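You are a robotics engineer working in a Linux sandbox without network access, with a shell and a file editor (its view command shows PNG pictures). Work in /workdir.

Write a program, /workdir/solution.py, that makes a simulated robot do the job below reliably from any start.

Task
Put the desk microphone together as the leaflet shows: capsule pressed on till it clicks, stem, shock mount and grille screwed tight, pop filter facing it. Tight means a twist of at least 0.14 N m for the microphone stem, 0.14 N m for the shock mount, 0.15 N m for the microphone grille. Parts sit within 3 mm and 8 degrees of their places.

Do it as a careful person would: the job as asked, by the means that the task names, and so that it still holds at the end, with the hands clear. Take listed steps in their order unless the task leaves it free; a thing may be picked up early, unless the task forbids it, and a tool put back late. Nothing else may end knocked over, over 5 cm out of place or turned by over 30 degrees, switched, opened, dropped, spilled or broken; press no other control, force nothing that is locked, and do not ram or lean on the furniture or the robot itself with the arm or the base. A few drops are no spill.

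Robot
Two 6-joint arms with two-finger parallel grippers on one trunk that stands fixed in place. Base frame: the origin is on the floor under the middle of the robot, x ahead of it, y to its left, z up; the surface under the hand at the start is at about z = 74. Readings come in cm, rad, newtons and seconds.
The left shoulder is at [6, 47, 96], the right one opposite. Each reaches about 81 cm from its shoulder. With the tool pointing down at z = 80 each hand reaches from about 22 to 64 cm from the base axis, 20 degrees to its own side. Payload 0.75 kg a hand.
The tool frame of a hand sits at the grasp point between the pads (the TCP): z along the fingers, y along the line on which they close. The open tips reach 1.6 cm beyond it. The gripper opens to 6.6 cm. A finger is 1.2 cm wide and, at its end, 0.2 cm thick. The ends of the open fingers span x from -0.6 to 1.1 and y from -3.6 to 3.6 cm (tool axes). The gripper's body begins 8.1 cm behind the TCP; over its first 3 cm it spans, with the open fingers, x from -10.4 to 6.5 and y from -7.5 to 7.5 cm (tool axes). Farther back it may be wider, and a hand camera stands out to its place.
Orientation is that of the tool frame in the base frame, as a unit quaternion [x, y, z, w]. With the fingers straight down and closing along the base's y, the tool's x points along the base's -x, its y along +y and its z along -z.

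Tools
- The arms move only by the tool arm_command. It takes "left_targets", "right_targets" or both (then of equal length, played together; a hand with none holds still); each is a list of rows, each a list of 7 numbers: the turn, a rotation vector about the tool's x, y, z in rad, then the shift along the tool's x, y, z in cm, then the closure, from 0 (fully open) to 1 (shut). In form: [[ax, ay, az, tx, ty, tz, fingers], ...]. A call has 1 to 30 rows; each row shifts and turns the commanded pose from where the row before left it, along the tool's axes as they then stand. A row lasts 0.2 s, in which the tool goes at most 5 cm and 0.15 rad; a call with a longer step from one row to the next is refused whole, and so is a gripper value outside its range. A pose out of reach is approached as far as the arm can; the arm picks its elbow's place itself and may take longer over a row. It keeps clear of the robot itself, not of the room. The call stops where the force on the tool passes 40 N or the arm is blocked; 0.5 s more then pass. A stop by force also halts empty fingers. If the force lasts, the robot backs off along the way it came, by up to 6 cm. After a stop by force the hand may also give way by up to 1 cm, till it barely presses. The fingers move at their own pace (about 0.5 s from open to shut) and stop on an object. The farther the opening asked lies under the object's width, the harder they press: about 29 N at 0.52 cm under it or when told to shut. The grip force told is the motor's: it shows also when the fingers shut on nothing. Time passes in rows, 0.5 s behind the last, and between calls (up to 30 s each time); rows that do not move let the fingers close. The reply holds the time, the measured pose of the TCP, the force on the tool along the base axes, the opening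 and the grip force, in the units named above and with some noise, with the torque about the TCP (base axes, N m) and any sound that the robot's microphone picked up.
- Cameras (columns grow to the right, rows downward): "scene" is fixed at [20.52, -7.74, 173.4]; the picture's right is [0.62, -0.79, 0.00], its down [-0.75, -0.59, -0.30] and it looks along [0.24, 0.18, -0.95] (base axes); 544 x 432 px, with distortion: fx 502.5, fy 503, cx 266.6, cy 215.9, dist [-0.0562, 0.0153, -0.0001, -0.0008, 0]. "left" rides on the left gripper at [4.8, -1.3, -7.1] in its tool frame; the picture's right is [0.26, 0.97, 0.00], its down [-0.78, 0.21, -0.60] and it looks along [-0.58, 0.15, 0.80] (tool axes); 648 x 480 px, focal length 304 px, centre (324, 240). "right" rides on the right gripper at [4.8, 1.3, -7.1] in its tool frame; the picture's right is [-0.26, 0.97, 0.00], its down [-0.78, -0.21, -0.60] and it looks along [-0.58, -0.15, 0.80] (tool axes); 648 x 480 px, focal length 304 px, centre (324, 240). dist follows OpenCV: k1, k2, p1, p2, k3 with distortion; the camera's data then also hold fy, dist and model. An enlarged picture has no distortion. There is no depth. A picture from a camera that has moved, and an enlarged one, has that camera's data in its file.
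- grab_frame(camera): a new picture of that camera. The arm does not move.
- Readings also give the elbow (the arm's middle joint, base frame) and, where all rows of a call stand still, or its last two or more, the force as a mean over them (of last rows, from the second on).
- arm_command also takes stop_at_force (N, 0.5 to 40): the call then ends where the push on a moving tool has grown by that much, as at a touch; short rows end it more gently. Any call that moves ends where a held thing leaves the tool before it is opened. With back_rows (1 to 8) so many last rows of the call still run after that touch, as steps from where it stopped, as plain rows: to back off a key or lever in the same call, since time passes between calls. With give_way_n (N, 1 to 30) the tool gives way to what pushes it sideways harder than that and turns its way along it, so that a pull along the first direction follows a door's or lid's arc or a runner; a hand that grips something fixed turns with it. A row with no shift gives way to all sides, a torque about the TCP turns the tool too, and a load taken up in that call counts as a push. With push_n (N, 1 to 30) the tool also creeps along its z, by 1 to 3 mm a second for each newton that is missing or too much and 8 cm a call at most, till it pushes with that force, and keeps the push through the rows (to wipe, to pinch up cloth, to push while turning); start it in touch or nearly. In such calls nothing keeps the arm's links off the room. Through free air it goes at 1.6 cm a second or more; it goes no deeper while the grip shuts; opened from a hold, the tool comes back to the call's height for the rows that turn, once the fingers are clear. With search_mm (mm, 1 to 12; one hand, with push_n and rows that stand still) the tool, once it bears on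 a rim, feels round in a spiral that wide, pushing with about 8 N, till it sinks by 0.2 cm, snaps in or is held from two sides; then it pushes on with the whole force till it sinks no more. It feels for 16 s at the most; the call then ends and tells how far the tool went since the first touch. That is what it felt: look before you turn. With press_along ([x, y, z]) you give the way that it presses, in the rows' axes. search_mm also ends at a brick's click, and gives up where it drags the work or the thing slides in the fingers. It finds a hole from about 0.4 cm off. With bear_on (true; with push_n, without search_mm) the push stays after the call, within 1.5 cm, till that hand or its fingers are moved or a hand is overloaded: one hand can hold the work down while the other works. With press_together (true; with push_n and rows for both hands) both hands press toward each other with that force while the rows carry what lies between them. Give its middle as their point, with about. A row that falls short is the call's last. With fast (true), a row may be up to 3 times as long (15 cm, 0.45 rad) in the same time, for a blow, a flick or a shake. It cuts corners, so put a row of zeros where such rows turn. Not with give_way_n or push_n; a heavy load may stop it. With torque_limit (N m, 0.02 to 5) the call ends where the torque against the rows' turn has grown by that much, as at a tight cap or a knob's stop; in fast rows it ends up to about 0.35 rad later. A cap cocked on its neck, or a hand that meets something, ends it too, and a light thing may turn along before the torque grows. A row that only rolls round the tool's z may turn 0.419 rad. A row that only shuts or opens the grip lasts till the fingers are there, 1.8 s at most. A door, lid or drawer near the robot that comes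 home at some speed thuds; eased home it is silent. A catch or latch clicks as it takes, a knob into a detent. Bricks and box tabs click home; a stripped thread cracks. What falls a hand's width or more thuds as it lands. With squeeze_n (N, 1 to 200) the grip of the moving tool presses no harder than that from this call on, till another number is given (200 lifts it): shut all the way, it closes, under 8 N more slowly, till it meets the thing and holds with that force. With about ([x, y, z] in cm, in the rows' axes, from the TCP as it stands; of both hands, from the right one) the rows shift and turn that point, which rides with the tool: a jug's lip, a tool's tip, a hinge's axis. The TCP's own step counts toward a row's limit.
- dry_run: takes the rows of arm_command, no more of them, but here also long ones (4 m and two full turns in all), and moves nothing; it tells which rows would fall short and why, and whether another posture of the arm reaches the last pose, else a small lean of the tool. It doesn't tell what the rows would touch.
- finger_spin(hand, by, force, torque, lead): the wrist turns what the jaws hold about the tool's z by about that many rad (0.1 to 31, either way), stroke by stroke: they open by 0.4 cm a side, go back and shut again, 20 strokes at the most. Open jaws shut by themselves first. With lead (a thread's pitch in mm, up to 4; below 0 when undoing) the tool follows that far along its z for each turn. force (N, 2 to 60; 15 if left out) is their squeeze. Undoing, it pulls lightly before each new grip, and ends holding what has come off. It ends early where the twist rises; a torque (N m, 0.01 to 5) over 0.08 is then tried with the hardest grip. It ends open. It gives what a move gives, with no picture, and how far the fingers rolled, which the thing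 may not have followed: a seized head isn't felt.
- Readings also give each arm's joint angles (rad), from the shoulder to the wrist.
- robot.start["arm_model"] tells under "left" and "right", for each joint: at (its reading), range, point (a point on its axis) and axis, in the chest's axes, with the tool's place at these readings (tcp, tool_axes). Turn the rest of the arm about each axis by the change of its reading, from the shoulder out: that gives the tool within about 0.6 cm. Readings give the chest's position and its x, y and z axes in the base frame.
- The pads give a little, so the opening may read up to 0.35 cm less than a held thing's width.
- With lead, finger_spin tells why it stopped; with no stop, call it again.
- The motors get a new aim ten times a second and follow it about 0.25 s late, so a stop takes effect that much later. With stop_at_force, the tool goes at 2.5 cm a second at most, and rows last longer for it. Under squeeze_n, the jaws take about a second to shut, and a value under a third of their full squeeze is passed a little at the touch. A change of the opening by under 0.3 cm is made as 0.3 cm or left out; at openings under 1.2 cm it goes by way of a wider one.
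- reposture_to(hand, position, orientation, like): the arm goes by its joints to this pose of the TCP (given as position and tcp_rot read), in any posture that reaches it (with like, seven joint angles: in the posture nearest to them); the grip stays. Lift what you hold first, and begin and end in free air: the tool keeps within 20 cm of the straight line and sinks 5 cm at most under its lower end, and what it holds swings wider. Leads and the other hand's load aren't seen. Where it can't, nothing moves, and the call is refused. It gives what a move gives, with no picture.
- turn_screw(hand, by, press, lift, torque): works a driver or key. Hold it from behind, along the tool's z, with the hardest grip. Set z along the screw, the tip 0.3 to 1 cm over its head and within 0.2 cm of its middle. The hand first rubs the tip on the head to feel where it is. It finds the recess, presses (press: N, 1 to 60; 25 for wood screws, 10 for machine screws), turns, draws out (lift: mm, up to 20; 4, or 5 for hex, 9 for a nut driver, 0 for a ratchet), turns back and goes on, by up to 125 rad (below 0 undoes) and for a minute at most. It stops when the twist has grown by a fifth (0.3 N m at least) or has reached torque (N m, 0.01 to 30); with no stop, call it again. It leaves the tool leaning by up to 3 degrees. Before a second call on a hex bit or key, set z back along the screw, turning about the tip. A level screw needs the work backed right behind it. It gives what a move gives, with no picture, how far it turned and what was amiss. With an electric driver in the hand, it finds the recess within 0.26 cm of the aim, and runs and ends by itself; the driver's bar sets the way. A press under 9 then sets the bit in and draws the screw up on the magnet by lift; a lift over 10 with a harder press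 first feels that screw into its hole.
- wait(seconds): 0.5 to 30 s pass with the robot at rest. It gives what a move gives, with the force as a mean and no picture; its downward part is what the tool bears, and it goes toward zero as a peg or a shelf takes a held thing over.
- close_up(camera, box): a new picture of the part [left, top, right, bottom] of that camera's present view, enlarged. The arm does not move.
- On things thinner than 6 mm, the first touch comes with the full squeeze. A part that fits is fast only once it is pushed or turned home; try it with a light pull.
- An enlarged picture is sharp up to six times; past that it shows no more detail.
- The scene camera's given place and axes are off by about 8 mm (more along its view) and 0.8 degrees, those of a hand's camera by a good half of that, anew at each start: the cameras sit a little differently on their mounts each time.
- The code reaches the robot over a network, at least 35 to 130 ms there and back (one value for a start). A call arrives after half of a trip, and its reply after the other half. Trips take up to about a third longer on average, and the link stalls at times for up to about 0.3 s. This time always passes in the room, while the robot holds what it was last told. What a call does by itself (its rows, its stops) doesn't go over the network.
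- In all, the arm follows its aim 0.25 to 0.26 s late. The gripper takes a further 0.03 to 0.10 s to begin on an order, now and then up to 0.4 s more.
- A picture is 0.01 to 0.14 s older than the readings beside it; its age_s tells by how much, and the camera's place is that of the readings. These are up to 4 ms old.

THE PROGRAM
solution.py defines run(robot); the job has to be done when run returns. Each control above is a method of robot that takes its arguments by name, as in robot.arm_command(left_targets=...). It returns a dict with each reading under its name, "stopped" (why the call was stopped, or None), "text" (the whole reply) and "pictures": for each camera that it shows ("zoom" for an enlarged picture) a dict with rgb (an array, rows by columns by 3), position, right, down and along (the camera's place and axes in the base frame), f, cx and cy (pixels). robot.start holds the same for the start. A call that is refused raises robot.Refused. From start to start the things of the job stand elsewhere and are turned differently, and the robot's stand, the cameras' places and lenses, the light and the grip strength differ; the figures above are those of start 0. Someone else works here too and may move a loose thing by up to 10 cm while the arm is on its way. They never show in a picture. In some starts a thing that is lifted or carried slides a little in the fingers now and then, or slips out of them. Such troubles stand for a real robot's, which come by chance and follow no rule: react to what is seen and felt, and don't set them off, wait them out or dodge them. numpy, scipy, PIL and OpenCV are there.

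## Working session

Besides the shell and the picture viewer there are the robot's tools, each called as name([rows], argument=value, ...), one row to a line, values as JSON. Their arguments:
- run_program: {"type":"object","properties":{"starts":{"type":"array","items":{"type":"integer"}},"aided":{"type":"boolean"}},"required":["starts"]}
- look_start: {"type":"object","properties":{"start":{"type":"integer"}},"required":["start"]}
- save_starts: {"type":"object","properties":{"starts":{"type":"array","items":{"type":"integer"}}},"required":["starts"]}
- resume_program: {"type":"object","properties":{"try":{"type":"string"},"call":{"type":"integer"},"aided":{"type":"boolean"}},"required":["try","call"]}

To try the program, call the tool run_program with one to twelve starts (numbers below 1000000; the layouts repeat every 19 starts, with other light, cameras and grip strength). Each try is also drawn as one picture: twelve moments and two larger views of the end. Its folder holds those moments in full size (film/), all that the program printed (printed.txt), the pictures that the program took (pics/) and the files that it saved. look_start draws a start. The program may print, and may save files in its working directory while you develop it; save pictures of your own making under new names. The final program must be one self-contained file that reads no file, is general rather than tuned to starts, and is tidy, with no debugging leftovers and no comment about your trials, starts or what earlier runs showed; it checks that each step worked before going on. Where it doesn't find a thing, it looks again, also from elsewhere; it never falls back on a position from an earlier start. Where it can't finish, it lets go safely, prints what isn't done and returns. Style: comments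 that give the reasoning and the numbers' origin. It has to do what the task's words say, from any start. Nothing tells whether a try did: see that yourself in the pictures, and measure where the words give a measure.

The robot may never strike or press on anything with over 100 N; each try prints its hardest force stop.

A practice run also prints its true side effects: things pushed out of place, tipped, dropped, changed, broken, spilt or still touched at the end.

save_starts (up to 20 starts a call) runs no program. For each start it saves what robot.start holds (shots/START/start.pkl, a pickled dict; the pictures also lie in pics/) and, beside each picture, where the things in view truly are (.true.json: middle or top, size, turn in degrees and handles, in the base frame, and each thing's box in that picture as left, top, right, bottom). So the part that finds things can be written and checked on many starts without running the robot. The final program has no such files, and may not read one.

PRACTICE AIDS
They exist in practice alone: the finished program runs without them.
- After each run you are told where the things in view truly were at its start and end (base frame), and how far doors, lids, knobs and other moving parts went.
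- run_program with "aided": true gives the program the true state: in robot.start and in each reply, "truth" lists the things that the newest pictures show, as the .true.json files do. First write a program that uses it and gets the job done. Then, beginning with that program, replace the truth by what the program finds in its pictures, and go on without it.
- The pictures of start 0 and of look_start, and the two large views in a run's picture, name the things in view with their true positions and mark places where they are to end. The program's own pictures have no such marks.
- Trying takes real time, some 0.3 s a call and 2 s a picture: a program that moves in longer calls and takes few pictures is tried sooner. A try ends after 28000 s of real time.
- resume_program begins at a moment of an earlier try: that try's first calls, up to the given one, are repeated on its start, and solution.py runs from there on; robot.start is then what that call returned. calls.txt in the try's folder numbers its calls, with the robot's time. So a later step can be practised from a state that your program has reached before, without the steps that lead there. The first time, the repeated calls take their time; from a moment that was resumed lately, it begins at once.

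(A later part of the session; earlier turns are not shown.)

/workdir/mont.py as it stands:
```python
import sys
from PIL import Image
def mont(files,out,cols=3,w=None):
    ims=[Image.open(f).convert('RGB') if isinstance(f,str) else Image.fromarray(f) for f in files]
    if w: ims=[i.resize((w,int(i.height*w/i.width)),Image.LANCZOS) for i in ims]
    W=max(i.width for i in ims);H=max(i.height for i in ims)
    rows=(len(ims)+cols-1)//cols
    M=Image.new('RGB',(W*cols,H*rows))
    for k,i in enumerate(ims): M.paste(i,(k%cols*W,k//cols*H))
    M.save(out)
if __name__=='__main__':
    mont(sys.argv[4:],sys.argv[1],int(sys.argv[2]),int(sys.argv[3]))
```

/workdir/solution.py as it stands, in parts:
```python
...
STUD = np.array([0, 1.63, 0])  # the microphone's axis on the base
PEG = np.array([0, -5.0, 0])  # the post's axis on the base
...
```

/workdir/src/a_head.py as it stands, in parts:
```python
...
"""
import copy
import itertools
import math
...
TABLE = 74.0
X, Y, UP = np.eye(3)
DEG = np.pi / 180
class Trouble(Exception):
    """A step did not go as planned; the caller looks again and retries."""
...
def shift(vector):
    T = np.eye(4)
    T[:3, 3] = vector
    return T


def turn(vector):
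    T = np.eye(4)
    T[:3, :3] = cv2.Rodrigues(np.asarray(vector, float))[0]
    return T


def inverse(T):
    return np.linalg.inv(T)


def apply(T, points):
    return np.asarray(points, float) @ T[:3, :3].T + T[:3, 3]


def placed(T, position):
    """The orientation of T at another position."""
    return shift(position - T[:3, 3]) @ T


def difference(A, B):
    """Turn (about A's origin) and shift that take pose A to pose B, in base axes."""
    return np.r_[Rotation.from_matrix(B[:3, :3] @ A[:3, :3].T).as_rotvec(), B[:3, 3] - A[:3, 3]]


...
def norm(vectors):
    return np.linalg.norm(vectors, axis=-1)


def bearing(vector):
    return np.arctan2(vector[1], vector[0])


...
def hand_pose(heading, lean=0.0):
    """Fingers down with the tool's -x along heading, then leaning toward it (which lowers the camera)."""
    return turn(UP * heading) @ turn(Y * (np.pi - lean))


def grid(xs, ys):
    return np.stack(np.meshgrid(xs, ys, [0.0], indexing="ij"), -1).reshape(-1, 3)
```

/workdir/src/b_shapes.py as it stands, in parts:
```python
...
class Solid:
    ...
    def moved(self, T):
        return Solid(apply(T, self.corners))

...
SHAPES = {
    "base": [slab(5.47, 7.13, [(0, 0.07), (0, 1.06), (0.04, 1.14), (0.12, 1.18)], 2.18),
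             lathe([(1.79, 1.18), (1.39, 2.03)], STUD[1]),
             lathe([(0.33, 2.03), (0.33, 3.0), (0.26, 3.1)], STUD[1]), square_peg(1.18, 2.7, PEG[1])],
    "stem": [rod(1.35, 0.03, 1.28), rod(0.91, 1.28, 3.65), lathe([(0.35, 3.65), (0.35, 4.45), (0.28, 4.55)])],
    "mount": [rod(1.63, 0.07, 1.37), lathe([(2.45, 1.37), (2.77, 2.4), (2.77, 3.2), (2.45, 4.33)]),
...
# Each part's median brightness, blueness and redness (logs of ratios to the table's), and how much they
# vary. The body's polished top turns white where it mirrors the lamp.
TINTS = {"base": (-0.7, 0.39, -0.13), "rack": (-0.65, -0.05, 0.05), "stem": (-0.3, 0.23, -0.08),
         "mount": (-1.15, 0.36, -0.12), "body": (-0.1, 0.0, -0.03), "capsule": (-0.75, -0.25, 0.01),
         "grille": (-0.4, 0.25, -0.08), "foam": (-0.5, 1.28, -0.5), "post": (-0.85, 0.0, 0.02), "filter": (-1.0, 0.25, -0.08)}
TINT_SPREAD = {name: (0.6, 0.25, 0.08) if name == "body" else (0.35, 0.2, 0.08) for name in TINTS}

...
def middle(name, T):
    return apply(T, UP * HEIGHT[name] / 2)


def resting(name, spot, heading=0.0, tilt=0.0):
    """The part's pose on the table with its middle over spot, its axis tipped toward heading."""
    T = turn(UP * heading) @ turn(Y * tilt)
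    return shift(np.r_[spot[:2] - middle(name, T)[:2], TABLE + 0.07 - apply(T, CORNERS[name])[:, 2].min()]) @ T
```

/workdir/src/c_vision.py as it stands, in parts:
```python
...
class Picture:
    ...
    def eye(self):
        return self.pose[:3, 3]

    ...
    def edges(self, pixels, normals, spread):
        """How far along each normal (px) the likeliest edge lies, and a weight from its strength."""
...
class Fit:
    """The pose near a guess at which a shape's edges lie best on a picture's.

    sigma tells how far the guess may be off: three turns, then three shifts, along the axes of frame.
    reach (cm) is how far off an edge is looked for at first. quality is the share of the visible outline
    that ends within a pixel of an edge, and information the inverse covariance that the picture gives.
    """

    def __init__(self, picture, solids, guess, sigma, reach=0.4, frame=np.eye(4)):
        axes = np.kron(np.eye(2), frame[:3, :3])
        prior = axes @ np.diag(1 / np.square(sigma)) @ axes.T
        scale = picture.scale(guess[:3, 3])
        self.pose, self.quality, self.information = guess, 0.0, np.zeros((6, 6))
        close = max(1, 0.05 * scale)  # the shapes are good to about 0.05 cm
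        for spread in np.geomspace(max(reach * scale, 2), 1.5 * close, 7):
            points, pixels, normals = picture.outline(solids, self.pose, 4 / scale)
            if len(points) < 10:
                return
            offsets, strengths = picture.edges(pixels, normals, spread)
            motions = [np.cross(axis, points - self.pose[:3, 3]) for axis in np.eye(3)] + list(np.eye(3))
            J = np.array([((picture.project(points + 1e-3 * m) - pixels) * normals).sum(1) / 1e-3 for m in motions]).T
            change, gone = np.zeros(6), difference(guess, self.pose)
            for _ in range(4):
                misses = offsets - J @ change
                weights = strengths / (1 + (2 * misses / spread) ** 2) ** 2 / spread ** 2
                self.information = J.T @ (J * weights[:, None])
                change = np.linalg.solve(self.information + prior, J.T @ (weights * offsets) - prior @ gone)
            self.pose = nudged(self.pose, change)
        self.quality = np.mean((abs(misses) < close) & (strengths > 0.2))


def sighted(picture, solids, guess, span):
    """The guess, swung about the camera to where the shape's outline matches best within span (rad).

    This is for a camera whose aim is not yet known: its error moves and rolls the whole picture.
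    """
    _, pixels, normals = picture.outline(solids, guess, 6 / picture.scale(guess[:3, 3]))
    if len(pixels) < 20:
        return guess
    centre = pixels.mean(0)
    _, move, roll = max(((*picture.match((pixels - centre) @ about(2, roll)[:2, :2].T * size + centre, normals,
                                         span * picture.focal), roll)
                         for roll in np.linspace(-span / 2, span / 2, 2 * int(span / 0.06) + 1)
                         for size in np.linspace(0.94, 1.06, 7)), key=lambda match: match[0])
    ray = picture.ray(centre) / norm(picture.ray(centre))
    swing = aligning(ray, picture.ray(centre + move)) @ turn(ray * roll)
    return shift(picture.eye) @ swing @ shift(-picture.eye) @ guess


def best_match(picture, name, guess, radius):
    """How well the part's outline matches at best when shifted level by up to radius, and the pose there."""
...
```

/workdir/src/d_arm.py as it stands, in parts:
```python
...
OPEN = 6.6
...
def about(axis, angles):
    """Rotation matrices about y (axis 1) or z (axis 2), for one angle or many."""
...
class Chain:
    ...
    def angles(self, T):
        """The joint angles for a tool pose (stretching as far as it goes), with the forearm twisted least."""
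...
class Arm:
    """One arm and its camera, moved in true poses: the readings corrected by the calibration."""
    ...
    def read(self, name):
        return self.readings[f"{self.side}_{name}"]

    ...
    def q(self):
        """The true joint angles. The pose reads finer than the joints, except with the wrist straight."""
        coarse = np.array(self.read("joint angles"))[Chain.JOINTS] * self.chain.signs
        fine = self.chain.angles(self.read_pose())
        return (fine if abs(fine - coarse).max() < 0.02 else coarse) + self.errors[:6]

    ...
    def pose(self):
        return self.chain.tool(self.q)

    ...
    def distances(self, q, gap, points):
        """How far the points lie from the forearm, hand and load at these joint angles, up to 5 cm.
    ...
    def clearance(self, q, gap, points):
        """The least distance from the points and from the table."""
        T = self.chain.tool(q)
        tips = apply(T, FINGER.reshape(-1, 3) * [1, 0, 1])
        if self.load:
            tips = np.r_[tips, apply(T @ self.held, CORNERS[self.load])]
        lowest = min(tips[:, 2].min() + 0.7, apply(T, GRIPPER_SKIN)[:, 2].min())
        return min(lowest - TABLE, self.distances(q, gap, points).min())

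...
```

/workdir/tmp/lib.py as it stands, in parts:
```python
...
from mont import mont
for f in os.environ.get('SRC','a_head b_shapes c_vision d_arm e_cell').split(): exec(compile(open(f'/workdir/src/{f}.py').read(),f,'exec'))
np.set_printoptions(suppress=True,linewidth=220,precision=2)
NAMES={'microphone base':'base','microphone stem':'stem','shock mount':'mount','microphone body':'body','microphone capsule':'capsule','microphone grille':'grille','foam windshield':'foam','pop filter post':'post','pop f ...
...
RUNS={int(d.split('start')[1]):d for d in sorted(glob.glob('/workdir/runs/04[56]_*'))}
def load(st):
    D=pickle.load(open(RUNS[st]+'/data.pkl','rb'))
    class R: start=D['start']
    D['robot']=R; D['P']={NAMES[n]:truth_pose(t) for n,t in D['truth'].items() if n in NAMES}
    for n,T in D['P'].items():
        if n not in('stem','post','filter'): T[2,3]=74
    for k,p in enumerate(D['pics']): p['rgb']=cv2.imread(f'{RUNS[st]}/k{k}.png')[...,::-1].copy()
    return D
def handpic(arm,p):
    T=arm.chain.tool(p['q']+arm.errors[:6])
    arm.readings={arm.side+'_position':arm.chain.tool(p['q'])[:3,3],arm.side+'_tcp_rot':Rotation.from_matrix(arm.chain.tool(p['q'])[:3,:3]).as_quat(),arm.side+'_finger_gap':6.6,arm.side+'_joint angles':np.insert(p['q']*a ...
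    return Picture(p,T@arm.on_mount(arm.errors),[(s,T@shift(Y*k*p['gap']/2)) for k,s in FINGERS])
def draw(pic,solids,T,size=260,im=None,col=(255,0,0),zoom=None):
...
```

View /workdir/tmp/a.png

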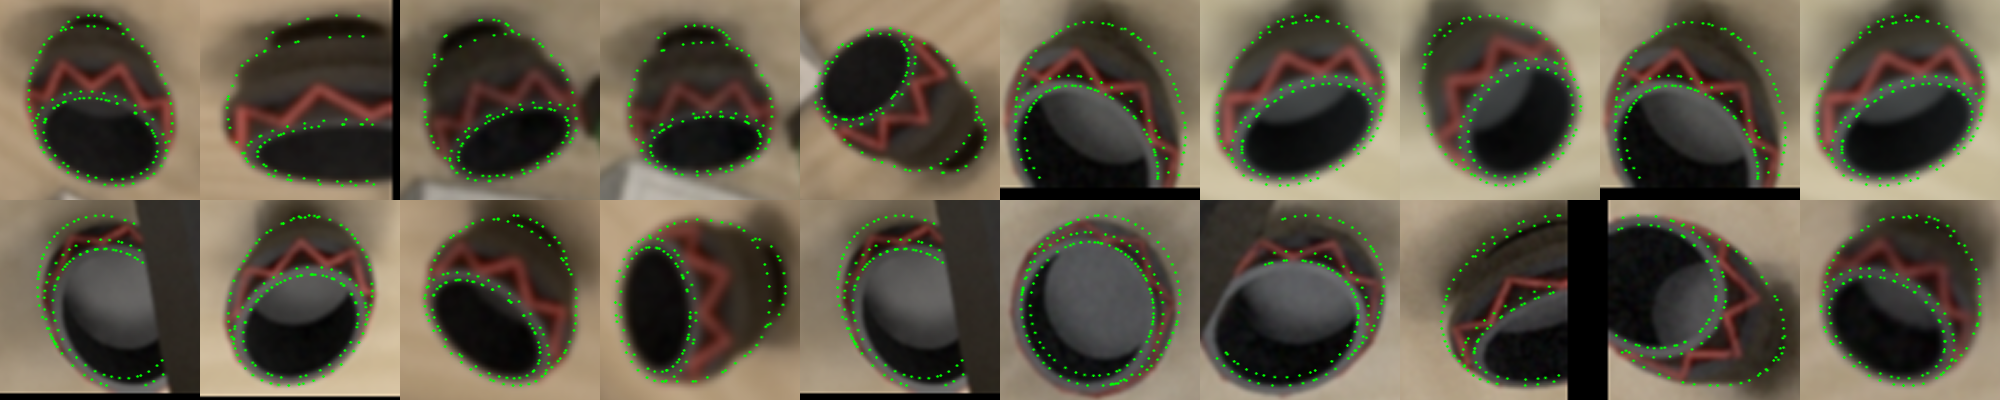

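```bash
cd /workdir; export OMP_NUM_THREADS=1 OPENBLAS_NUM_THREADS=1
python3 - <<'E'
s=open('/workdir/src/b_shapes.py').read()
s=s.replace('"mount": (-1.15, 0.36, -0.12)','"mount": (-1.35, 0.22, -0.06)')
s=s.replace('''# vary. The body's polished top turns white where it mirrors the lamp.''','''# vary. The body's polished top turns white where it mirrors the lamp; the mount's sides mirror the table.''')
s=s.replace('''{name: (0.6, 0.25, 0.08) if name == "body" else (0.35, 0.2, 0.08) for name in TINTS}''','''{name: (0.6, 0.28, 0.1) if name in ("body", "mount") else (0.35, 0.2, 0.08) for name in TINTS}''')
open('/workdir/src/b_shapes.py','w').write(s)
s=open('/workdir/src/c_vision.py').read()
s=s.replace('''def sighted(''','''def best_fit(picture, solids, guess, sigma, stride=0.3, frame=np.eye(4)):
    """The best of fits begun all round the guess: a single one may cling to the wrong one of two close edges."""
    starts = [np.zeros(3)] + [about(2, k * np.pi / 3) @ X * stride for k in range(6)]
    return max((Fit(picture, solids, guess, sigma, 0.6 * stride, frame, picture.pose[:3, :3] @ start) for start in starts),
               key=lambda fit: fit.quality)


def sighted(''')
s=s.replace("reach=0.4, frame=np.eye(4)):","reach=0.4, frame=np.eye(4), aside=np.zeros(3)):").replace("self.information = guess, 0.0,","self.information = shift(aside) @ guess, 0.0,")
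s=s.replace('''    reach (cm) is how far off an edge is looked for at first. quality is the share of the visible outline
    that ends within a pixel of an edge, and information the inverse covariance that the picture gives.''','''    The search begins aside of the guess, and looks for edges as far as reach (cm) at first. quality is the
    share of the visible outline that ends on an edge, information the inverse covariance that the picture gives.''')
open('/workdir/src/c_vision.py','w').write(s)
E
cat > tmp/t.py <<'E'
exec(open('tmp/lib.py').read())
M=[]
for st in sorted(RUNS):
    D=load(st); arms=[Arm(D['robot'],h) for h in('left','right')]; E,B=pickle.load(open(f'tmp/err{st}.pkl','rb')); n='mount'; G=B@inverse(D['P']['base'])@D['P'][n]
    for a,e in zip(arms,E): a.errors=e
    for p in D['pics']:
        if p['tag']!=n: continue
        pic=handpic(arms[p['side']=='right'],p); g=best_match(pic,n,G,1.5)[1]; a=Fit(pic,SHAPES[n],g,[.01,.01,.15,.5,.5,.25]); f=best_fit(pic,SHAPES[n],g,[.01,.01,.15,.5,.5,.25])
        print(f'{a.quality:.2f} {f.quality:.2f}',difference(a.pose,f.pose)[3:],f.pose[2,3].round(2),end='| '); M.append(draw(pic,SHAPES[n],f.pose,220,col=(0,255,0)))
mont(M,'tmp/a.png',7)
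E
python3 tmp/t.py
```

```text
0.44 0.80 [ 0.19 -0.17  0.16] 74.14| 0.68 0.68 [ 0.  0. -0.] 74.06| 0.43 0.74 [0.33 0.08 0.  ] 74.05| 0.40 0.76 [-0.04 -0.29  0.09] 74.04| 0.76 0.76 [-0. -0.  0.] 73.94| 0.71 0.73 [ 0.    0.   -0.01] 74.14| 0.79 0.79 [ 0. -0. -0.] 74.15| 0.78 0.78 [ 0. -0. -0.] 74.07| 0.45 0.78 [-0.   -0.32  0.06] 74.07| 0.75 0.76 [-0.  0.  0.] 74.07| 0.52 0.78 [-0.08 -0.33  0.03] 74.08| 0.78 0.78 [-0. -0. -0.] 74.1| 0.79 0.79 [ 0. -0. -0.] 74.05| 0.43 0.78 [0.21 0.21 0.09] 74.0| 
```

View /workdir/tmp/a.png

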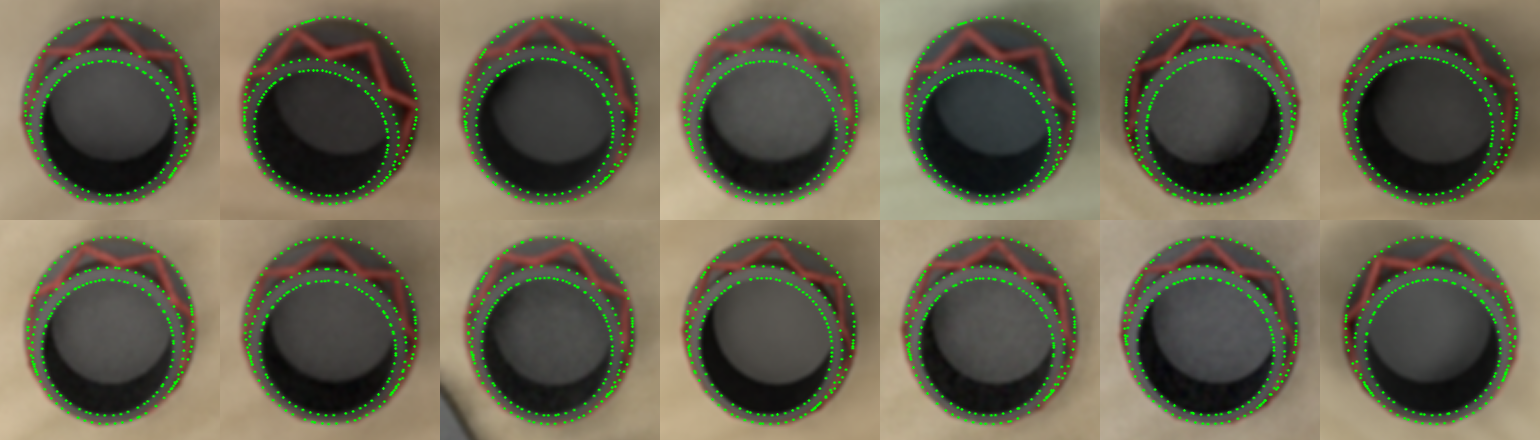

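```bash
cd /workdir; export OMP_NUM_THREADS=1 OPENBLAS_NUM_THREADS=1
python3 - <<'E'
s=open('src/d_arm.py').read()
s=s.replace('''        if self.load:
            tips = np.r_[tips, apply(T @ self.held, CORNERS[self.load])]
''','''        if self.load:
            tips = np.r_[tips, apply(T @ self.held, CORNERS[self.load]) + 0.5 * UP]
''')
open('src/d_arm.py','w').write(s)
s=open('src/a_head.py').read().replace("import copy\n","import collections\nimport copy\n"); open('src/a_head.py','w').write(s)
s=open('tmp/lib.py').read().replace("d_arm e_cell'","d_arm e_cell f_plan'"); open('tmp/lib.py','w').write(s)
E
cat > src/f_plan.py <<'E'


# ---------------------------------------------------------------- choosing grips and places

# What each part goes on, and how high its underside is over that one's: at first touch, and when home.
Seat = collections.namedtuple("Seat", "support rim home")
SEATS = {"stem": Seat("base", 3.2, 2.2), "mount": Seat("stem", 4.6, 3.7), "body": Seat("mount", 4.4, 1.65),
         "capsule": Seat("body", 9.15, 8.45), "grille": Seat("body", 8.4, 7.85), "foam": Seat("grille", 4.4, 0.2),
         "post": Seat("base", 2.8, 1.3), "filter": Seat("post", 11.7, 10.2)}
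# Where a part is carried: the height over its underside and its width there. The base is slid by its stud.
GRIPS = {"base": (3.45, 0.7), "stem": (2.6, 1.8), "mount": (3.2, 5.4), "body": (6.3, 4.1), "capsule": (1.5, 2.0),
         "grille": (2.6, 4.1), "foam": (3.0, 5.6), "post": (9.4, 1.2), "filter": (9.0, 0.7)}
# The same for turning the screwed parts, whose axis must then be the tool's: the TCP's height when they are home.
TWISTS = {"stem": (1.9, 2.7), "mount": (3.7, 5.4), "grille": (2.8, 4.1)}
PAD = np.array([0.5, 0, 0.6])  # the middle of the pads, in the tool frame
TURNS = {"base": 1, "post": 4, "filter": 2}  # how many turns about its axis leave a part alike; round ones get 24
STROKE = 2.2  # the roll joint turns screws between minus and plus this angle

Grasp = collections.namedtuple("Grasp", "tool width")  # the tool's pose in the part's frame
Way = collections.namedtuple("Way", "cost arm grasp pose")  # an arm's hold on a part at a pose


def grasps(name):
    """The fingers close across the part's axis and lean along it; steep leans serve for a part that lies."""
    height, width = GRIPS[name]
    most = 50 if name == "base" else 150 if name in ("mount", "capsule") else 120
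    return [Grasp(shift(UP * height) @ hand_pose(heading * DEG, lean * DEG) @ shift(-PAD), width)
            for heading in range(0, 360, 15 if name == "base" else 360) for lean in range(-most, most + 1, 10)]


GRASPS = {name: grasps(name) for name in GRIPS}


def opening(width):
    return min(width + 2, OPEN)


def seat(name, poses):
    """The part's pose when home, upright over the top of its support."""
    support, rim, home = SEATS[name]
    axis = {"stem": STUD, "post": PEG}.get(name, 0)
    top = apply(poses[support], axis + UP * rim)
    return shift(top + UP * (home - rim)) @ turn(UP * bearing(poses["base" if name in ROUND else support][:2, 0]))


def assembled(base, before=None):
    """The poses of the parts that are on the base when the turn of that part comes, or at the end."""
    poses = {"base": base}
    for name in itertools.takewhile(lambda name: name != before, ORDER):
        poses[name] = seat(name, poses)
    return poses


def twisting_pose(arm, name, part, roll):
    """The hand upright over a screwed part, with its roll joint at that angle."""
    centre = apply(part, UP * TWISTS[name][0])
    return placed(hand_pose(arm.heading(centre) - roll), centre)


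def effort(arm, q, T):
    """Upright hands with the camera on the near side, and joints far from their ends, are the most exact."""
    return ((np.arccos(-T[2, 2]) / 0.8) ** 2 + (q[3] / 0.9) ** 2 + (q[5] / 2.5) ** 2 + max(0, 2 * T[2, 0])
            + (max(0, 6 - arm.chain.spare(T)) / 3) ** 2 + (max(0, 0.6 - abs(q[4])) / 0.25) ** 2)


def joined(picks, puts):
    """The cheapest pair of ways that share arm and grasp, after their joint cost."""
    pairs = [(picks[key].cost + puts[key].cost, picks[key], puts[key]) for key in picks if key in puts]
    return min(pairs, key=lambda pair: pair[0], default=(np.inf, None, None))


class Planner(Cell):
    """Chooses which hand takes a part and how, where the microphone is built, and where parts wait."""

    def __init__(self, robot):
        super().__init__(robot)
        self.site = None  # the base's pose for building

    def cloud(self, poses):
        return np.concatenate([self.others] + [apply(T, SKIN[name]) for name, T in poses.items()])

    def ways(self, name, pose, poses=None, among=None):
        """For each arm and grasp, the easiest free hold on the part at that pose, with the others at poses."""
        points = self.cloud({other: T for other, T in (poses or self.poses).items() if other != name})
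        points = points[(norm(points - pose[:3, 3]) < 28) | (points[:, 2] > TABLE + 12)]
        count = TURNS.get(name, 24)
        variants = np.array([pose @ turn(UP * 2 * np.pi * k / count) for k in range(count)])
        found = {}
        for key in among or itertools.product(self.arms, range(len(GRASPS[name]))):
            arm, grasp, options = key[0], GRASPS[name][key[1]], []
            for variant, T in zip(variants, variants @ grasp.tool):
                # The line of closing is level, and there is reach left to draw the hand back and up.
                if abs(T[2, 1]) < 0.1 and T[2, 2] < -0.45 and arm.chain.spare(shift(4 * UP) @ T) > 1:
                    qs = [arm.chain.reach(T @ shift(-back * UP), 1) for back in (0, 3, 7)]
                    if all(q is not None and q[4] > 0.25 for q in qs):
                        options.append((effort(arm, qs[0], T), qs, variant))
            for cost, qs, variant in sorted(options, key=lambda option: option[0]):
                if key in found and cost > found[key].cost:
                    break
                room = min(arm.clearance(q, opening(grasp.width), points) for q in qs)
                cost += max(0, 2.5 - room) ** 2
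                if room > 0.85 and (key not in found or cost < found[key].cost):
                    found[key] = Way(cost, arm, grasp, variant)
        return found

    def steadying(self, poses):
        """The cost and the tool pose of the left hand's hold on the body: level, between mount and grille."""
        centre = poses["body"][:3, 3] + 5.3 * UP
        points, options = self.cloud({name: T for name, T in poses.items() if name not in ROUND[:5]}), [(np.inf, None)]
        for aside in np.arange(-40, 41, 10) * DEG:
            T = placed(hand_pose(self.left.heading(centre) + aside, 88 * DEG), centre) @ shift(-0.4 * X)
            qs = [self.left.chain.reach(T @ shift(-back * UP)) for back in (0, 4, 8)]
            if all(q is not None and abs(q[4]) > 0.25 for q in qs):
                room = min(self.left.clearance(q, OPEN, points) for q in qs)
                options += [((qs[0][3] / 0.7) ** 2 + max(0, 2.5 - room) ** 2, T)] * int(room > 0.85)
        return min(options, key=lambda option: option[0])

    def lane(self, site):
        """Points on the table that the base passes on its way there."""
        base = self.poses["base"]
        outline = apply(base, SKIN["base"][SKIN["base"][:, 2] < 0.3])
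        return np.linspace(outline, outline + site[:3, 3] - base[:3, 3], 20).reshape(-1, 3)

    def hindrance(self, site):
        """A function that tells how far points lie outside the base's lane and the hands' room round the stud."""
        lane, stud = KDTree(self.lane(site)[:, :2]), apply(site, STUD)
        return lambda points: np.minimum(lane.query(points[..., :2])[0] - 1.8, norm((points - stud)[..., :2]) - 9)

    def in_the_way(self, site):
        outside = self.hindrance(site)
        return [name for name in ROUND if name not in self.built and outside(apply(self.poses[name], SKIN[name])).min() < 0]

    def choose_site(self):
        """The right hand must stand upright over the grille with room to turn, the left reach the body from
        the side, and the post and filter come straight from their board. Few parts should have to be moved."""
        base, sites = self.poses["base"], []
        racked = {name: self.poses[name] for name in RACKED}
        fixed = self.cloud(racked)
        for spot in [apply(base, STUD), *grid(np.arange(33, 50, 2), np.arange(-20, 7, 2))]:
            site = shift((spot - apply(base, STUD)) * [1, 1, 0]) @ base
            poses = assembled(site)
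            spare = self.right.chain.spare(twisting_pose(self.right, "grille", poses["grille"], 0))
            if spare > 2.5 and self.hindrance(site)(fixed[fixed[:, 2] < TABLE + 4]).min() > 0:
                cost = len(self.in_the_way(site)) + norm(site[:3, 3] - base[:3, 3]) / 15 + (max(0, 7 - spare) / 3) ** 2
                sites.append((cost, site))
        picks = {name: self.ways(name, self.poses[name], racked) for name in ("base", "post")}
        picks["filter"] = self.ways("filter", self.poses["filter"], {"board": racked["board"]})
        best = (np.inf, None)
        for cost, site in sorted(sites, key=lambda one: one[0]):
            if cost + 4 > best[0]:  # the holds cost this much at the least
                break
            poses = assembled(site)
            room = min(self.right.clearance(self.right.chain.angles(twisting_pose(self.right, "stem", poses["stem"], roll)),
                                            OPEN, fixed) for roll in np.linspace(-STROKE, STROKE, 12))
            cost += 2 * max(0, 2.5 - room) ** 2 + self.steadying(poses | racked)[0]
            for name in ("post", "filter", "base"):
                if cost < best[0]:
                    around = racked if name == "base" else assembled(site, name)
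                    cost += min(20, joined(picks[name], self.ways(name, poses[name], around, picks[name]))[0])
            best = min(best, (cost, site), key=lambda one: one[0])
        if best[1] is None:
            raise Trouble("there is no room to build the microphone")
        self.site = best[1]

    def onward(self, name):
        """The poses of all parts when this one's turn comes, and the holds in which it can then be seated."""
        poses = self.poses | ({} if self.built[1:] else {"base": self.site})
        poses |= {other: T for other, T in assembled(poses["base"], name).items() if other not in self.built}
        return poses, self.ways(name, seat(name, poses), poses)

    def staging(self, name, picks):
        """A pick and a put that stand the part on a free spot, or else lay it there so that it can be stood up."""
        later, seatings = self.onward(name)
        spots = grid(np.arange(29, 57, 3), np.arange(-35, 30, 3)) + UP * TABLE
        room = KDTree(self.cloud({other: T for other, T in self.poses.items() if other != name})[:, :2]).query(spots[:, :2])[0]
        room = np.minimum(room - 2.5, self.hindrance(self.site)(spots)) - RADIUS[name]
        # Near the part, with room round it, and about 48 cm from a shoulder, where that hand can lean any way.
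        reach = np.min([abs(norm((spots - arm.chain.shoulder)[:, :2]) - 48) for arm in self.arms], 0)
        now = next(iter(picks.values())).pose[:3, 3]
        order = np.argsort(norm(spots - now) / 20 + reach / 6 + np.maximum(0, 5 - room) / 2)
        spots = [spots[k] for k in order if room[k] > 0.5]
        best = (np.inf, None, None)
        for rank, spot in enumerate(spots[:60:2]):
            if best[0] < 3 + 0.7 * rank:
                return best[1:]
            pose = resting(name, spot)
            cost, pick, put = joined(picks, self.ways(name, pose, among=picks))
            if cost < best[0]:
                cost += min(30, joined(self.ways(name, pose, later, seatings), seatings)[0])
                best = min(best, (cost, pick, put), key=lambda one: one[0])
        for spot in spots[:20:2] if best[1] is None else []:
            standing = self.ways(name, resting(name, spot))
            for heading in np.arange(0, 360, 15) * DEG:
                lying = self.ways(name, resting(name, spot, heading, LYING[name]))
                cost, pick, put = joined(picks, lying)
                best = min(best, (cost + joined(lying, standing)[0], pick, put), key=lambda one: one[0])
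            if best[0] < 14:
                break
        if best[0] == np.inf:
            raise Trouble(f"no hand can set the {name} down anywhere")
        return best[1:]
E
cat > tmp/plan.py <<'E'
exec(open('tmp/lib.py').read())
def desc(w):
    T=w.pose@w.grasp.tool; return f"{w.arm.side[0]}{np.degrees(np.arcsin(-T[2,0])):.0f}/{w.cost:.1f}"
for st in sorted(RUNS)[int(sys.argv[1])::2]:
    c=pickle.load(open(f'tmp/cell{st}.pkl','rb')); c.__class__=Planner; t0=time.time()
    R=c.poses.pop('rack'); c.poses|={n:R@T for n,T in RACKED.items()}
    D=load(st); c.poses.setdefault('mount',D['P']['mount'])
    for n in ROUND: T=c.poses[n]; c.poses[n]=resting(n,middle(n,T),bearing(T[:2,2]) if n=='stem' else 0,100*DEG*(n=='stem'))
    o=f"{st} B{c.poses['base'][:2,3].round()}"
    try:
        c.choose_site(); o+=f" W{apply(c.site,STUD)[:2]} peg{np.degrees(bearing(-c.site[:2,1])):.0f} {time.time()-t0:.0f}s"
        for k in range(9):
            todo=c.in_the_way(c.site)
            for n in ROUND:
                later,seatings=c.onward(n)
                if n not in todo and joined(c.ways(n,c.poses[n],later,seatings),seatings)[0]>10: todo.append(n)
            if not todo: break
            n,picks=min(((n,c.ways(n,c.poses[n])) for n in todo),key=lambda x:min([w.cost for w in x[1].values()],default=99))
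            if not picks: o+=f' NOPICK {n}'; break
            a,b=c.staging(n,picks); c.poses[n]=b.pose; o+=f" {n[:4]}:{desc(a)}>{desc(b)}"+('L' if b.pose[2,2]<.5 else '')
        x,a,b=joined(c.ways('base',c.poses['base']),c.ways('base',c.site)); o+=f" | base:{desc(a)}>{desc(b)}"; c.poses['base']=c.site
        for n in ORDER:
            later,seatings=c.onward(n); x,a,b=joined(c.ways(n,c.poses[n]),seatings); o+=f" {n[:4]}:{desc(a)}>{desc(b)}" if a else f' NO {n}'; c.poses[n]=seat(n,c.poses); c.built.append(n)
            if n=='grille': o+=f' hold{c.steadying(c.poses)[0]:.1f}'
    except Trouble as e: o+=' TROUBLE '+str(e)
    print(o,f'{time.time()-t0:.0f}s',flush=True)
E
(python3 tmp/det.py 0 & python3 tmp/det.py 1; wait) 2>&1 | grep -c MISS; (python3 tmp/plan.py 0 & python3 tmp/plan.py 1; wait) 2>&1 | sort -n
```

```text
0
                                                                                      ~~~~^^^
                                                                                      ~~~~^^^
      ^^^^^^
      ^^^^^^
    T=w.pose@w.grasp.tool; return f"{w.arm.side[0]}{np.degrees(np.arcsin(-T[2,0])):.0f}/{w.cost:.1f}"
    T=w.pose@w.grasp.tool; return f"{w.arm.side[0]}{np.degrees(np.arcsin(-T[2,0])):.0f}/{w.cost:.1f}"
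    x,a,b=joined(c.ways('base',c.poses['base']),c.ways('base',c.site)); o+=f" | base:{desc(a)}>{desc(b)}"; c.poses['base']=c.site
    x,a,b=joined(c.ways('base',c.poses['base']),c.ways('base',c.site)); o+=f" | base:{desc(a)}>{desc(b)}"; c.poses['base']=c.site
  File "/workdir/tmp/plan.py", line 21, in <module>
  File "/workdir/tmp/plan.py", line 21, in <module>
  File "/workdir/tmp/plan.py", line 3, in desc
  File "/workdir/tmp/plan.py", line 3, in desc
0 B[61. 11.] W[33. -2.] peg-173 1s foam:r10/0.1>r10/0.0 TROUBLE no hand can set the stem down anywhere 16s
AttributeError: 'NoneType' object has no attribute 'pose'
AttributeError: 'NoneType' object has no attribute 'pose'
Traceback (most recent call last):
Traceback (most recent call last):
1 B[43. -3.] W[33. -4.] peg-3 1s TROUBLE no hand can set the stem down anywhere 11s
3 B[52. -1.] W[ 33. -12.] peg16 5s gril:r0/0.0>r0/0.0 TROUBLE no hand can set the stem down anywhere 23s
5 B[58.  2.] W[33. -8.] peg90 2s moun:l10/0.2>l10/0.1 foam:r0/0.0>r0/0.0 gril:r20/0.3>r20/0.9 caps:l10/2.0>l10/2.0 NOPICK stem | base:l40/1.4>l40/3.4 NO stem moun:l20/0.8>l20/0.2 body:l20/0.3>l20/0.4 caps:r10/2.2>r10/1.4 gril:r0/0.0>r0/0.3 hold0.0 foam:r0/0.0>r0/0.4 post:r10/0.2>r10/2.8 filt:r10/1.0>r10/0.3 27s
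7 B[53. -9.] W[39. -8.] peg-172 1s NOPICK stem | base:r20/0.2>r20/0.5 NO stem moun:r20/0.7>r20/0.2 body:l30/1.2>l30/0.5 caps:r0/1.8>r0/1.1 NO grille hold0.0 foam:r0/0.0>r0/0.4 post:r20/0.3>r20/0.6 filt:r-0/0.3>r0/0.1 7s
```

```bash
cd /workdir; export OMP_NUM_THREADS=1 OPENBLAS_NUM_THREADS=1
python3 - <<'E'
s=open('src/f_plan.py').read()
s=s.replace('''Grasp = collections.namedtuple("Grasp", "tool width")  # the tool's pose in the part's frame''','''Grasp = collections.namedtuple("Grasp", "tool width cost")  # the tool's pose in the part's frame''')
a=s.index('def grasps'); b=s.index('GRASPS =')
s=s[:a]+'''def grasps(name):
    """The fingers close across the part's axis and lean along it. Steep leans serve for a part that lies,
    and a thin one is then taken with the very tips, which must stay off the table."""
    height, width = GRIPS[name]
    most = 50 if name == "base" else 150 if name in ("mount", "capsule") else 120
    return [Grasp(shift(UP * height) @ hand_pose(heading * DEG, lean * DEG) @ shift(-PAD - UP * back), width, 5 * back)
            for heading in range(0, 360, 15 if name == "base" else 360) for lean in range(-most, most + 1, 10)
            for back in ((0, 0.35, 0.6) if name in ("stem", "capsule", "post") and abs(lean) > 30 else (0,))]


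'''+s[b:]
s=s.replace("options.append((effort(arm, qs[0], T), qs, variant))","options.append((effort(arm, qs[0], T) + grasp.cost, qs, variant))")
open('src/f_plan.py','w').write(s)
s=open('tmp/plan.py').read().replace("def desc(w):\n","def desc(w):\n    if w is None: return 'NONE'\n"); open('tmp/plan.py','w').write(s)
E
(python3 tmp/plan.py 0 & python3 tmp/plan.py 1; wait) 2>&1 | sort -n
```

```text
0 B[61. 11.] W[33. -2.] peg-173 1s foam:r10/0.1>r10/0.0 stem:l0/3.8>l0/3.2L stem:l50/7.0>l-50/6.5 | base:l30/0.7>l30/1.3 stem:l10/0.1>l10/0.1 moun:l10/0.3>l10/0.1 body:l10/0.1>l10/0.1 caps:l10/2.0>l10/1.5 gril:l10/0.2>l10/0.4 hold0.0 foam:r10/0.0>r10/0.5 post:r20/0.2>r20/0.7 NO filter 43s
1 B[43. -3.] W[33. -4.] peg-3 1s stem:l0/3.3>l0/2.8L stem:l50/6.9>l-50/5.9 NOPICK mount | base:r10/0.1>r10/0.0 stem:l10/0.3>l10/0.1 NO mount body:r-40/5.4>r-40/2.8 caps:r30/2.8>r30/2.2 gril:l10/0.1>l10/1.0 hold0.0 foam:r0/0.0>r0/0.4 post:r10/0.1>r10/2.7 filt:r10/0.4>r10/0.2 38s
2 B[57. -1.] W[35. -4.] peg11 4s body:r20/0.2>r20/0.7 stem:l20/4.4>l20/4.9L stem:l50/7.3>l-50/6.1 | base:NONE>NONE stem:l10/0.3>l10/0.3 moun:l10/1.0>l10/0.3 body:r0/0.0>r0/0.0 caps:l20/2.7>l20/1.7 gril:l20/1.1>l20/0.5 hold0.0 foam:r0/0.0>r0/0.4 post:r50/3.5>r50/4.2 filt:r20/1.0>r20/0.6 50s
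3 B[52. -1.] W[ 33. -12.] peg16 6s gril:r0/0.0>r0/0.0 stem:r0/2.7>r0/2.9L stem:r50/7.0>r-50/5.8 | base:l30/1.3>l30/0.8 stem:r0/0.0>r0/0.1 moun:r30/0.4>r30/1.5 body:l30/0.6>l30/0.7 caps:r20/2.4>r20/1.8 gril:r0/0.0>r0/0.3 hold0.0 foam:r0/0.1>r0/0.4 post:r21/0.2>r20/1.6 filt:r20/2.2>r20/0.6 56s
4 B[56. -5.] W[41. -8.] peg174 1s foam:l30/0.5>l30/1.7 stem:r50/8.2>r-50/5.6 | base:r30/0.6>r30/2.0 stem:r0/0.0>r0/0.1 moun:l40/2.3>l40/1.3 body:l30/1.0>l30/0.8 caps:r0/1.7>r0/1.1 gril:r10/0.1>r10/0.4 hold0.0 foam:l30/1.5>l30/1.7 post:r20/0.4>r20/0.7 filt:r0/0.3>r0/0.0 23s
5 B[58.  2.] W[33. -8.] peg90 3s moun:l10/0.2>l10/0.1 foam:r0/0.0>r0/0.0 gril:r20/0.3>r20/0.9 caps:l10/2.0>l10/2.0 NOPICK stem | base:l40/1.4>l40/3.4 NO stem moun:l20/0.8>l20/0.2 body:l20/0.3>l20/0.4 caps:r10/2.2>r10/1.4 gril:r0/0.0>r0/0.3 hold0.0 foam:r0/0.0>r0/0.4 post:r10/0.2>r10/2.8 filt:r10/1.0>r10/0.3 35s
6 B[59.  8.] W[33. -0.] peg1 1s stem:l50/8.0>l-50/5.9 | base:l30/0.8>l30/1.3 stem:l0/0.0>l0/0.0 moun:l10/0.3>l10/0.0 body:l0/0.0>l0/0.3 caps:l0/1.7>l0/1.7 gril:l10/0.1>l10/0.3 hold0.0 foam:r30/1.0>r30/0.9 post:r51/5.4>r50/4.6 filt:r20/0.4>r20/0.5 14s
7 B[53. -9.] W[39. -8.] peg-172 1s NOPICK stem | base:r20/0.2>r20/0.5 NO stem moun:r20/0.7>r20/0.2 body:l30/1.2>l30/0.5 caps:r0/1.8>r0/1.1 NO grille hold0.0 foam:r0/0.0>r0/0.4 post:r20/0.3>r20/0.6 filt:r-0/0.3>r0/0.1 9s
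8 B[60.  5.] W[33. -2.] peg3 3s stem:l-40/8.0>l60/7.1 NOPICK body | base:NONE>NONE stem:l0/0.0>l0/0.4 moun:l10/0.1>l10/0.0 NO body caps:l10/2.0>l10/1.5 gril:l20/0.3>l20/0.5 hold0.0 foam:l10/0.1>l10/0.6 post:r50/4.0>r50/4.6 filt:r20/0.5>r20/0.4 16s
9 B[57.  0.] W[ 35. -12.] peg1 6s body:r10/0.0>r10/0.1 stem:r-40/7.5>r60/7.3 | base:NONE>NONE stem:r0/0.0>r0/0.1 moun:l30/1.2>l30/0.7 body:r10/0.1>r10/0.0 caps:l30/2.9>l30/3.2 gril:r0/0.0>r0/0.3 hold0.0 foam:r30/0.6>r30/0.9 post:r20/0.2>r20/1.4 filt:r10/0.6>r10/0.2 21s
10 B[52. 10.] W[35. -4.] peg179 4s gril:r20/0.3>r20/0.8 caps:l0/1.7>l0/1.7 stem:l0/2.7>l0/3.1L stem:l-40/6.8>l60/7.7 | base:l10/0.4>l10/0.1 stem:l10/0.3>l10/0.3 moun:l10/0.5>l10/0.3 body:l10/0.1>l10/0.7 caps:r20/2.6>r20/1.8 gril:r0/0.0>r0/0.3 hold0.0 foam:r10/0.0>r10/0.5 post:r30/1.4>r30/1.4 filt:r40/3.2>r40/1.6 61s
11 B[ 54. -10.] W[ 35. -12.] peg1 9s foam:r0/0.0>r0/0.0 gril:r10/0.1>r10/0.3 stem:l20/4.1>l20/5.5L stem:l50/7.0>l-50/6.9 | base:r20/0.3>r20/0.7 stem:r0/0.1>r0/0.1 moun:l30/1.7>l30/0.7 body:r20/0.8>r20/0.2 caps:r20/2.4>r20/1.8 gril:r10/0.3>r10/0.4 hold0.0 foam:r0/0.0>r0/0.4 post:r20/0.2>r20/1.4 NO filter 58s
12 B[52. -1.] W[39. -6.] peg-103 8s foam:r0/0.0>r0/0.0 stem:l50/7.3>l-50/6.5 | base:r30/1.2>r30/1.7 stem:r10/0.1>r10/0.1 moun:l20/1.0>l20/0.5 body:l20/0.4>l20/0.8 caps:l30/3.0>l30/2.0 gril:r10/0.2>r10/0.4 hold0.0 foam:r10/0.0>r10/0.5 post:r20/0.2>r20/0.4 filt:r20/2.2>r20/0.6 27s
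18 B[51. -6.] W[ 41. -10.] peg176 1s moun:r0/0.0>r0/0.0 NOPICK stem | base:r20/0.2>r20/0.5 NO stem moun:r0/0.0>r0/0.0 body:l30/0.5>l30/1.7 caps:r0/1.7>r0/1.1 gril:r20/0.3>r20/0.5 hold0.0 foam:r0/0.0>r0/0.4 post:r21/0.4>r20/0.7 filt:r10/0.4>r10/0.1 15s
```

```bash
cd /workdir; export OMP_NUM_THREADS=1 OPENBLAS_NUM_THREADS=1
cat > tmp/t.py <<'E'
exec(open('tmp/lib.py').read())
def cell(st):
    c=pickle.load(open(f'tmp/cell{st}.pkl','rb')); c.__class__=Planner
    R=c.poses.pop('rack'); c.poses|={n:R@T for n,T in RACKED.items()}
    for n in ROUND: T=c.poses[n]; c.poses[n]=resting(n,middle(n,T),bearing(T[:2,2]) if n=='stem' else 0,100*DEG*(n=='stem'))
    return c
for st,n in((5,'stem'),(7,'stem'),(18,'stem'),(1,'mount'),(8,'body'),(7,'grille'),(2,'base'),(8,'base'),(9,'base'),(0,'filter'),(11,'filter')):
    c=cell(st); P=c.poses[n]; print(st,n,P[:3,3].round(1),'axis',np.degrees(bearing(P[:2,2] if n=='stem' else P[:2,0])).round(),[(round(norm((P[:3,3]-a.chain.shoulder)[:2])),round(np.degrees(a.heading(P[:3,3])))) for a in c.arms],len(c.ways(n,P)))
    pts=c.cloud({k:T for k,T in c.poses.items() if k!=n}); O=[]; cnt=TURNS.get(n,24)
    for arm in c.arms:
        for g in GRASPS[n]:
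            for k in range(cnt):
                T=P@turn(UP*2*np.pi*k/cnt)@g.tool
                if abs(T[2,1])<.1 and T[2,2]<-.3 and arm.chain.spare(T)>0:
                    q=arm.chain.angles(T); d=arm.distances(q,opening(g.width),pts); r=arm.clearance(q,opening(g.width),pts)
                    O.append((min(r-.85,(arm.chain.spare(T)-1)/2,(q[4]-.25)*4,(1.3-abs(q[3]))*4),f"   {arm.side[0]} lean{np.degrees(np.arcsin(-T[2,0])):.0f} hd{np.degrees(bearing(-T[:2,0])):.0f} spare{arm.chain.spare(T):.1f} q{q[3:]} room{r:.1f} at{pts[d.argmin()].round()}"))
    for o in sorted(O)[::-1][:2]: print(o[1])
E
python3 tmp/t.py
```

```text
5 stem [65.6 21.3 75.6] axis -177.0 [(65, -23), (91, 49)] 0
   l lean-10 hd-177 spare1.6 q[0.09 1.18 2.59] room1.1 at[51. 24. 84.]
   l lean-10 hd-177 spare1.6 q[0.09 1.18 2.59] room0.9 at[51. 24. 84.]
7 stem [52.2 12.5 75.6] axis -111.0 [(58, -37), (75, 52)] 0
   l lean0 hd-111 spare2.0 q[-0.    1.31  1.25] room1.2 at[56. 11. 81.]
   l lean0 hd-111 spare2.0 q[-0.    1.31  1.25] room1.1 at[56. 11. 80.]
18 stem [62.8 10.8 75.6] axis -108.0 [(67, -32), (81, 45)] 0
1 mount [67.5 20.9 74. ] axis 0.0 [(67, -23), (92, 48)] 0
   l lean30 hd-15 spare3.6 q[ 0.13  0.7  -0.24] room1.5 at[59. 26. 78.]
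   l lean40 hd15 spare3.3 q[ 0.71  0.79 -1.21] room1.5 at[57. 27. 82.]
8 body [ 65.9 -11.1  74. ] axis 0.0 [(83, -44), (70, 31)] 0
   r lean-40 hd-120 spare2.2 q[0.56 0.78 2.22] room1.6 at[ 55. -15.  84.]
   r lean-60 hd-105 spare2.0 q[1.18 0.9  1.51] room2.0 at[ 53. -22.  82.]
7 grille [ 66.2 -26.2  74. ] axis 0.0 [(95, -51), (64, 19)] 0
   r lean20 hd60 spare1.7 q[ 0.28  1.1  -0.88] room1.3 at[ 74. -22.  90.]
   r lean-20 hd-105 spare0.8 q[0.32 1.25 1.98] room0.7 at[ 56. -31.  85.]
2 base [56.9 -1.  74. ] axis 101.0 [(70, -43), (69, 42)] 1
   r lean40 hd26 spare4.2 q[-0.44  0.52  0.65] room2.9 at[43.  2. 82.]
   l lean40 hd-49 spare3.3 q[-0.16  0.5   0.23] room2.4 at[43.  0. 82.]
8 base [60.3  4.8 74. ] axis 93.0 [(69, -38), (75, 44)] 0
   l lean-40 hd168 spare3.6 q[0.61 0.64 2.19] room3.1 at[40.  9. 79.]
   l lean40 hd-57 spare3.7 q[-0.49  0.57  0.74] room2.9 at[59. 20. 78.]
9 base [57.1  0.5 74. ] axis 91.0 [(69, -42), (70, 43)] 0
   r lean50 hd16 spare3.9 q[-0.96  0.55  1.29] room2.3 at[44.  1. 77.]
   r lean40 hd31 spare3.3 q[-0.32  0.54  0.47] room2.9 at[44. -0. 76.]
0 filter [ 55.3 -14.9  75.4] axis -59.0 [(79, -51), (59, 33)] 0
   r lean-10 hd-59 spare1.1 q[0.17 1.53 1.53] room5.0 at[42. 34. 74.]
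   r lean10 hd121 spare1.1 q[ 0.17  1.53 -1.59] room5.0 at[42. 34. 74.]
11 filter [ 62.1 -31.7  75.2] axis -75.0 [(97, -55), (58, 15)] 0
   r lean-0 hd-75 spare1.9 q[0.   1.46 1.58] room4.7 at[ 60. -23.  87.]
   r lean10 hd105 spare1.9 q[ 0.18  1.47 -1.63] room5.0 at[41. 19. 74.]
```

```bash
cd /workdir; cat > tmp/t2.py <<'E'
exec(open('tmp/lib.py').read())
c=pickle.load(open('tmp/cell1.pkl','rb'))
for a in c.arms: print(a.chain.limits,a.chain.lengths,a.chain.kink,a.chain.signs)
import json
for s in range(13,18):
    d=json.load(open(f'shots/{s}/pics/000_scene.true.json')); d=d if isinstance(d,list) else d.get('things',d)
    print(s,[(NAMES[t['name']][:4],round(t['centre'][0]),round(t['centre'][1]))+((t['yaw'],) if NAMES[t['name']] in('base','stem','filter') else ()) for t in d if t['name'] in NAMES])
E
python3 tmp/t2.py
```

```text
[[-3.05 -1.82  0.03 -3.05 -1.83 -3.05]
 [ 3.05  1.22  3.11  3.05  2.2   3.05]] [30.59 30.   19.97] 0.195905696546621 [-1.  1.  1. -1.  1. -1.]
[[-3.05 -1.82  0.03 -3.05 -1.83 -3.05]
 [ 3.05  1.22  3.11  3.05  2.2   3.05]] [30.58 30.   19.97] 0.19596382591296638 [1. 1. 1. 1. 1. 1.]
13 [('base', 60, 8, -156.0), ('body', 46, 24), ('foam', 44, -12), ('post', 60, -13), ('filt', 61, -21, -84.0), ('stem', 57, 21, -91.0), ('moun', 30, 5), ('caps', 41, 3), ('gril', 39, 11)]
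14 [('base', 58, 5, 93.0), ('body', 34, 20), ('foam', 31, 3), ('post', 52, -15), ('filt', 53, -23, -85.0), ('stem', 53, -5, -24.0), ('moun', 42, 1), ('caps', 61, -5), ('gril', 58, 24), ('boar', 53, -20)]
15 [('base', 54, -2, 59.0), ('body', 57, 13), ('foam', 45, -23), ('post', 60, -18), ('filt', 60, -27, -90.0), ('stem', 37, 1, 140.0), ('moun', 43, 15), ('caps', 40, 8), ('gril', 40, -9), ('boar', 60, -23)]
16 [('base', 57, -6, -89.0), ('body', 54, 4), ('foam', 42, -15), ('post', 55, -24), ('filt', 56, -33, -84.0), ('stem', 62, 11, 9.0), ('moun', 31, 4), ('caps', 64, -15), ('gril', 45, -32), ('boar', 56, -29)]
17 [('base', 49, 0, 84.0), ('body', 61, 13), ('foam', 36, -21), ('post', 58, -13), ('filt', 59, -21, -89.0), ('stem', 36, 4, -38.0), ('moun', 47, 13), ('caps', 31, -5), ('gril', 41, -13), ('boar', 58, -18)]
```

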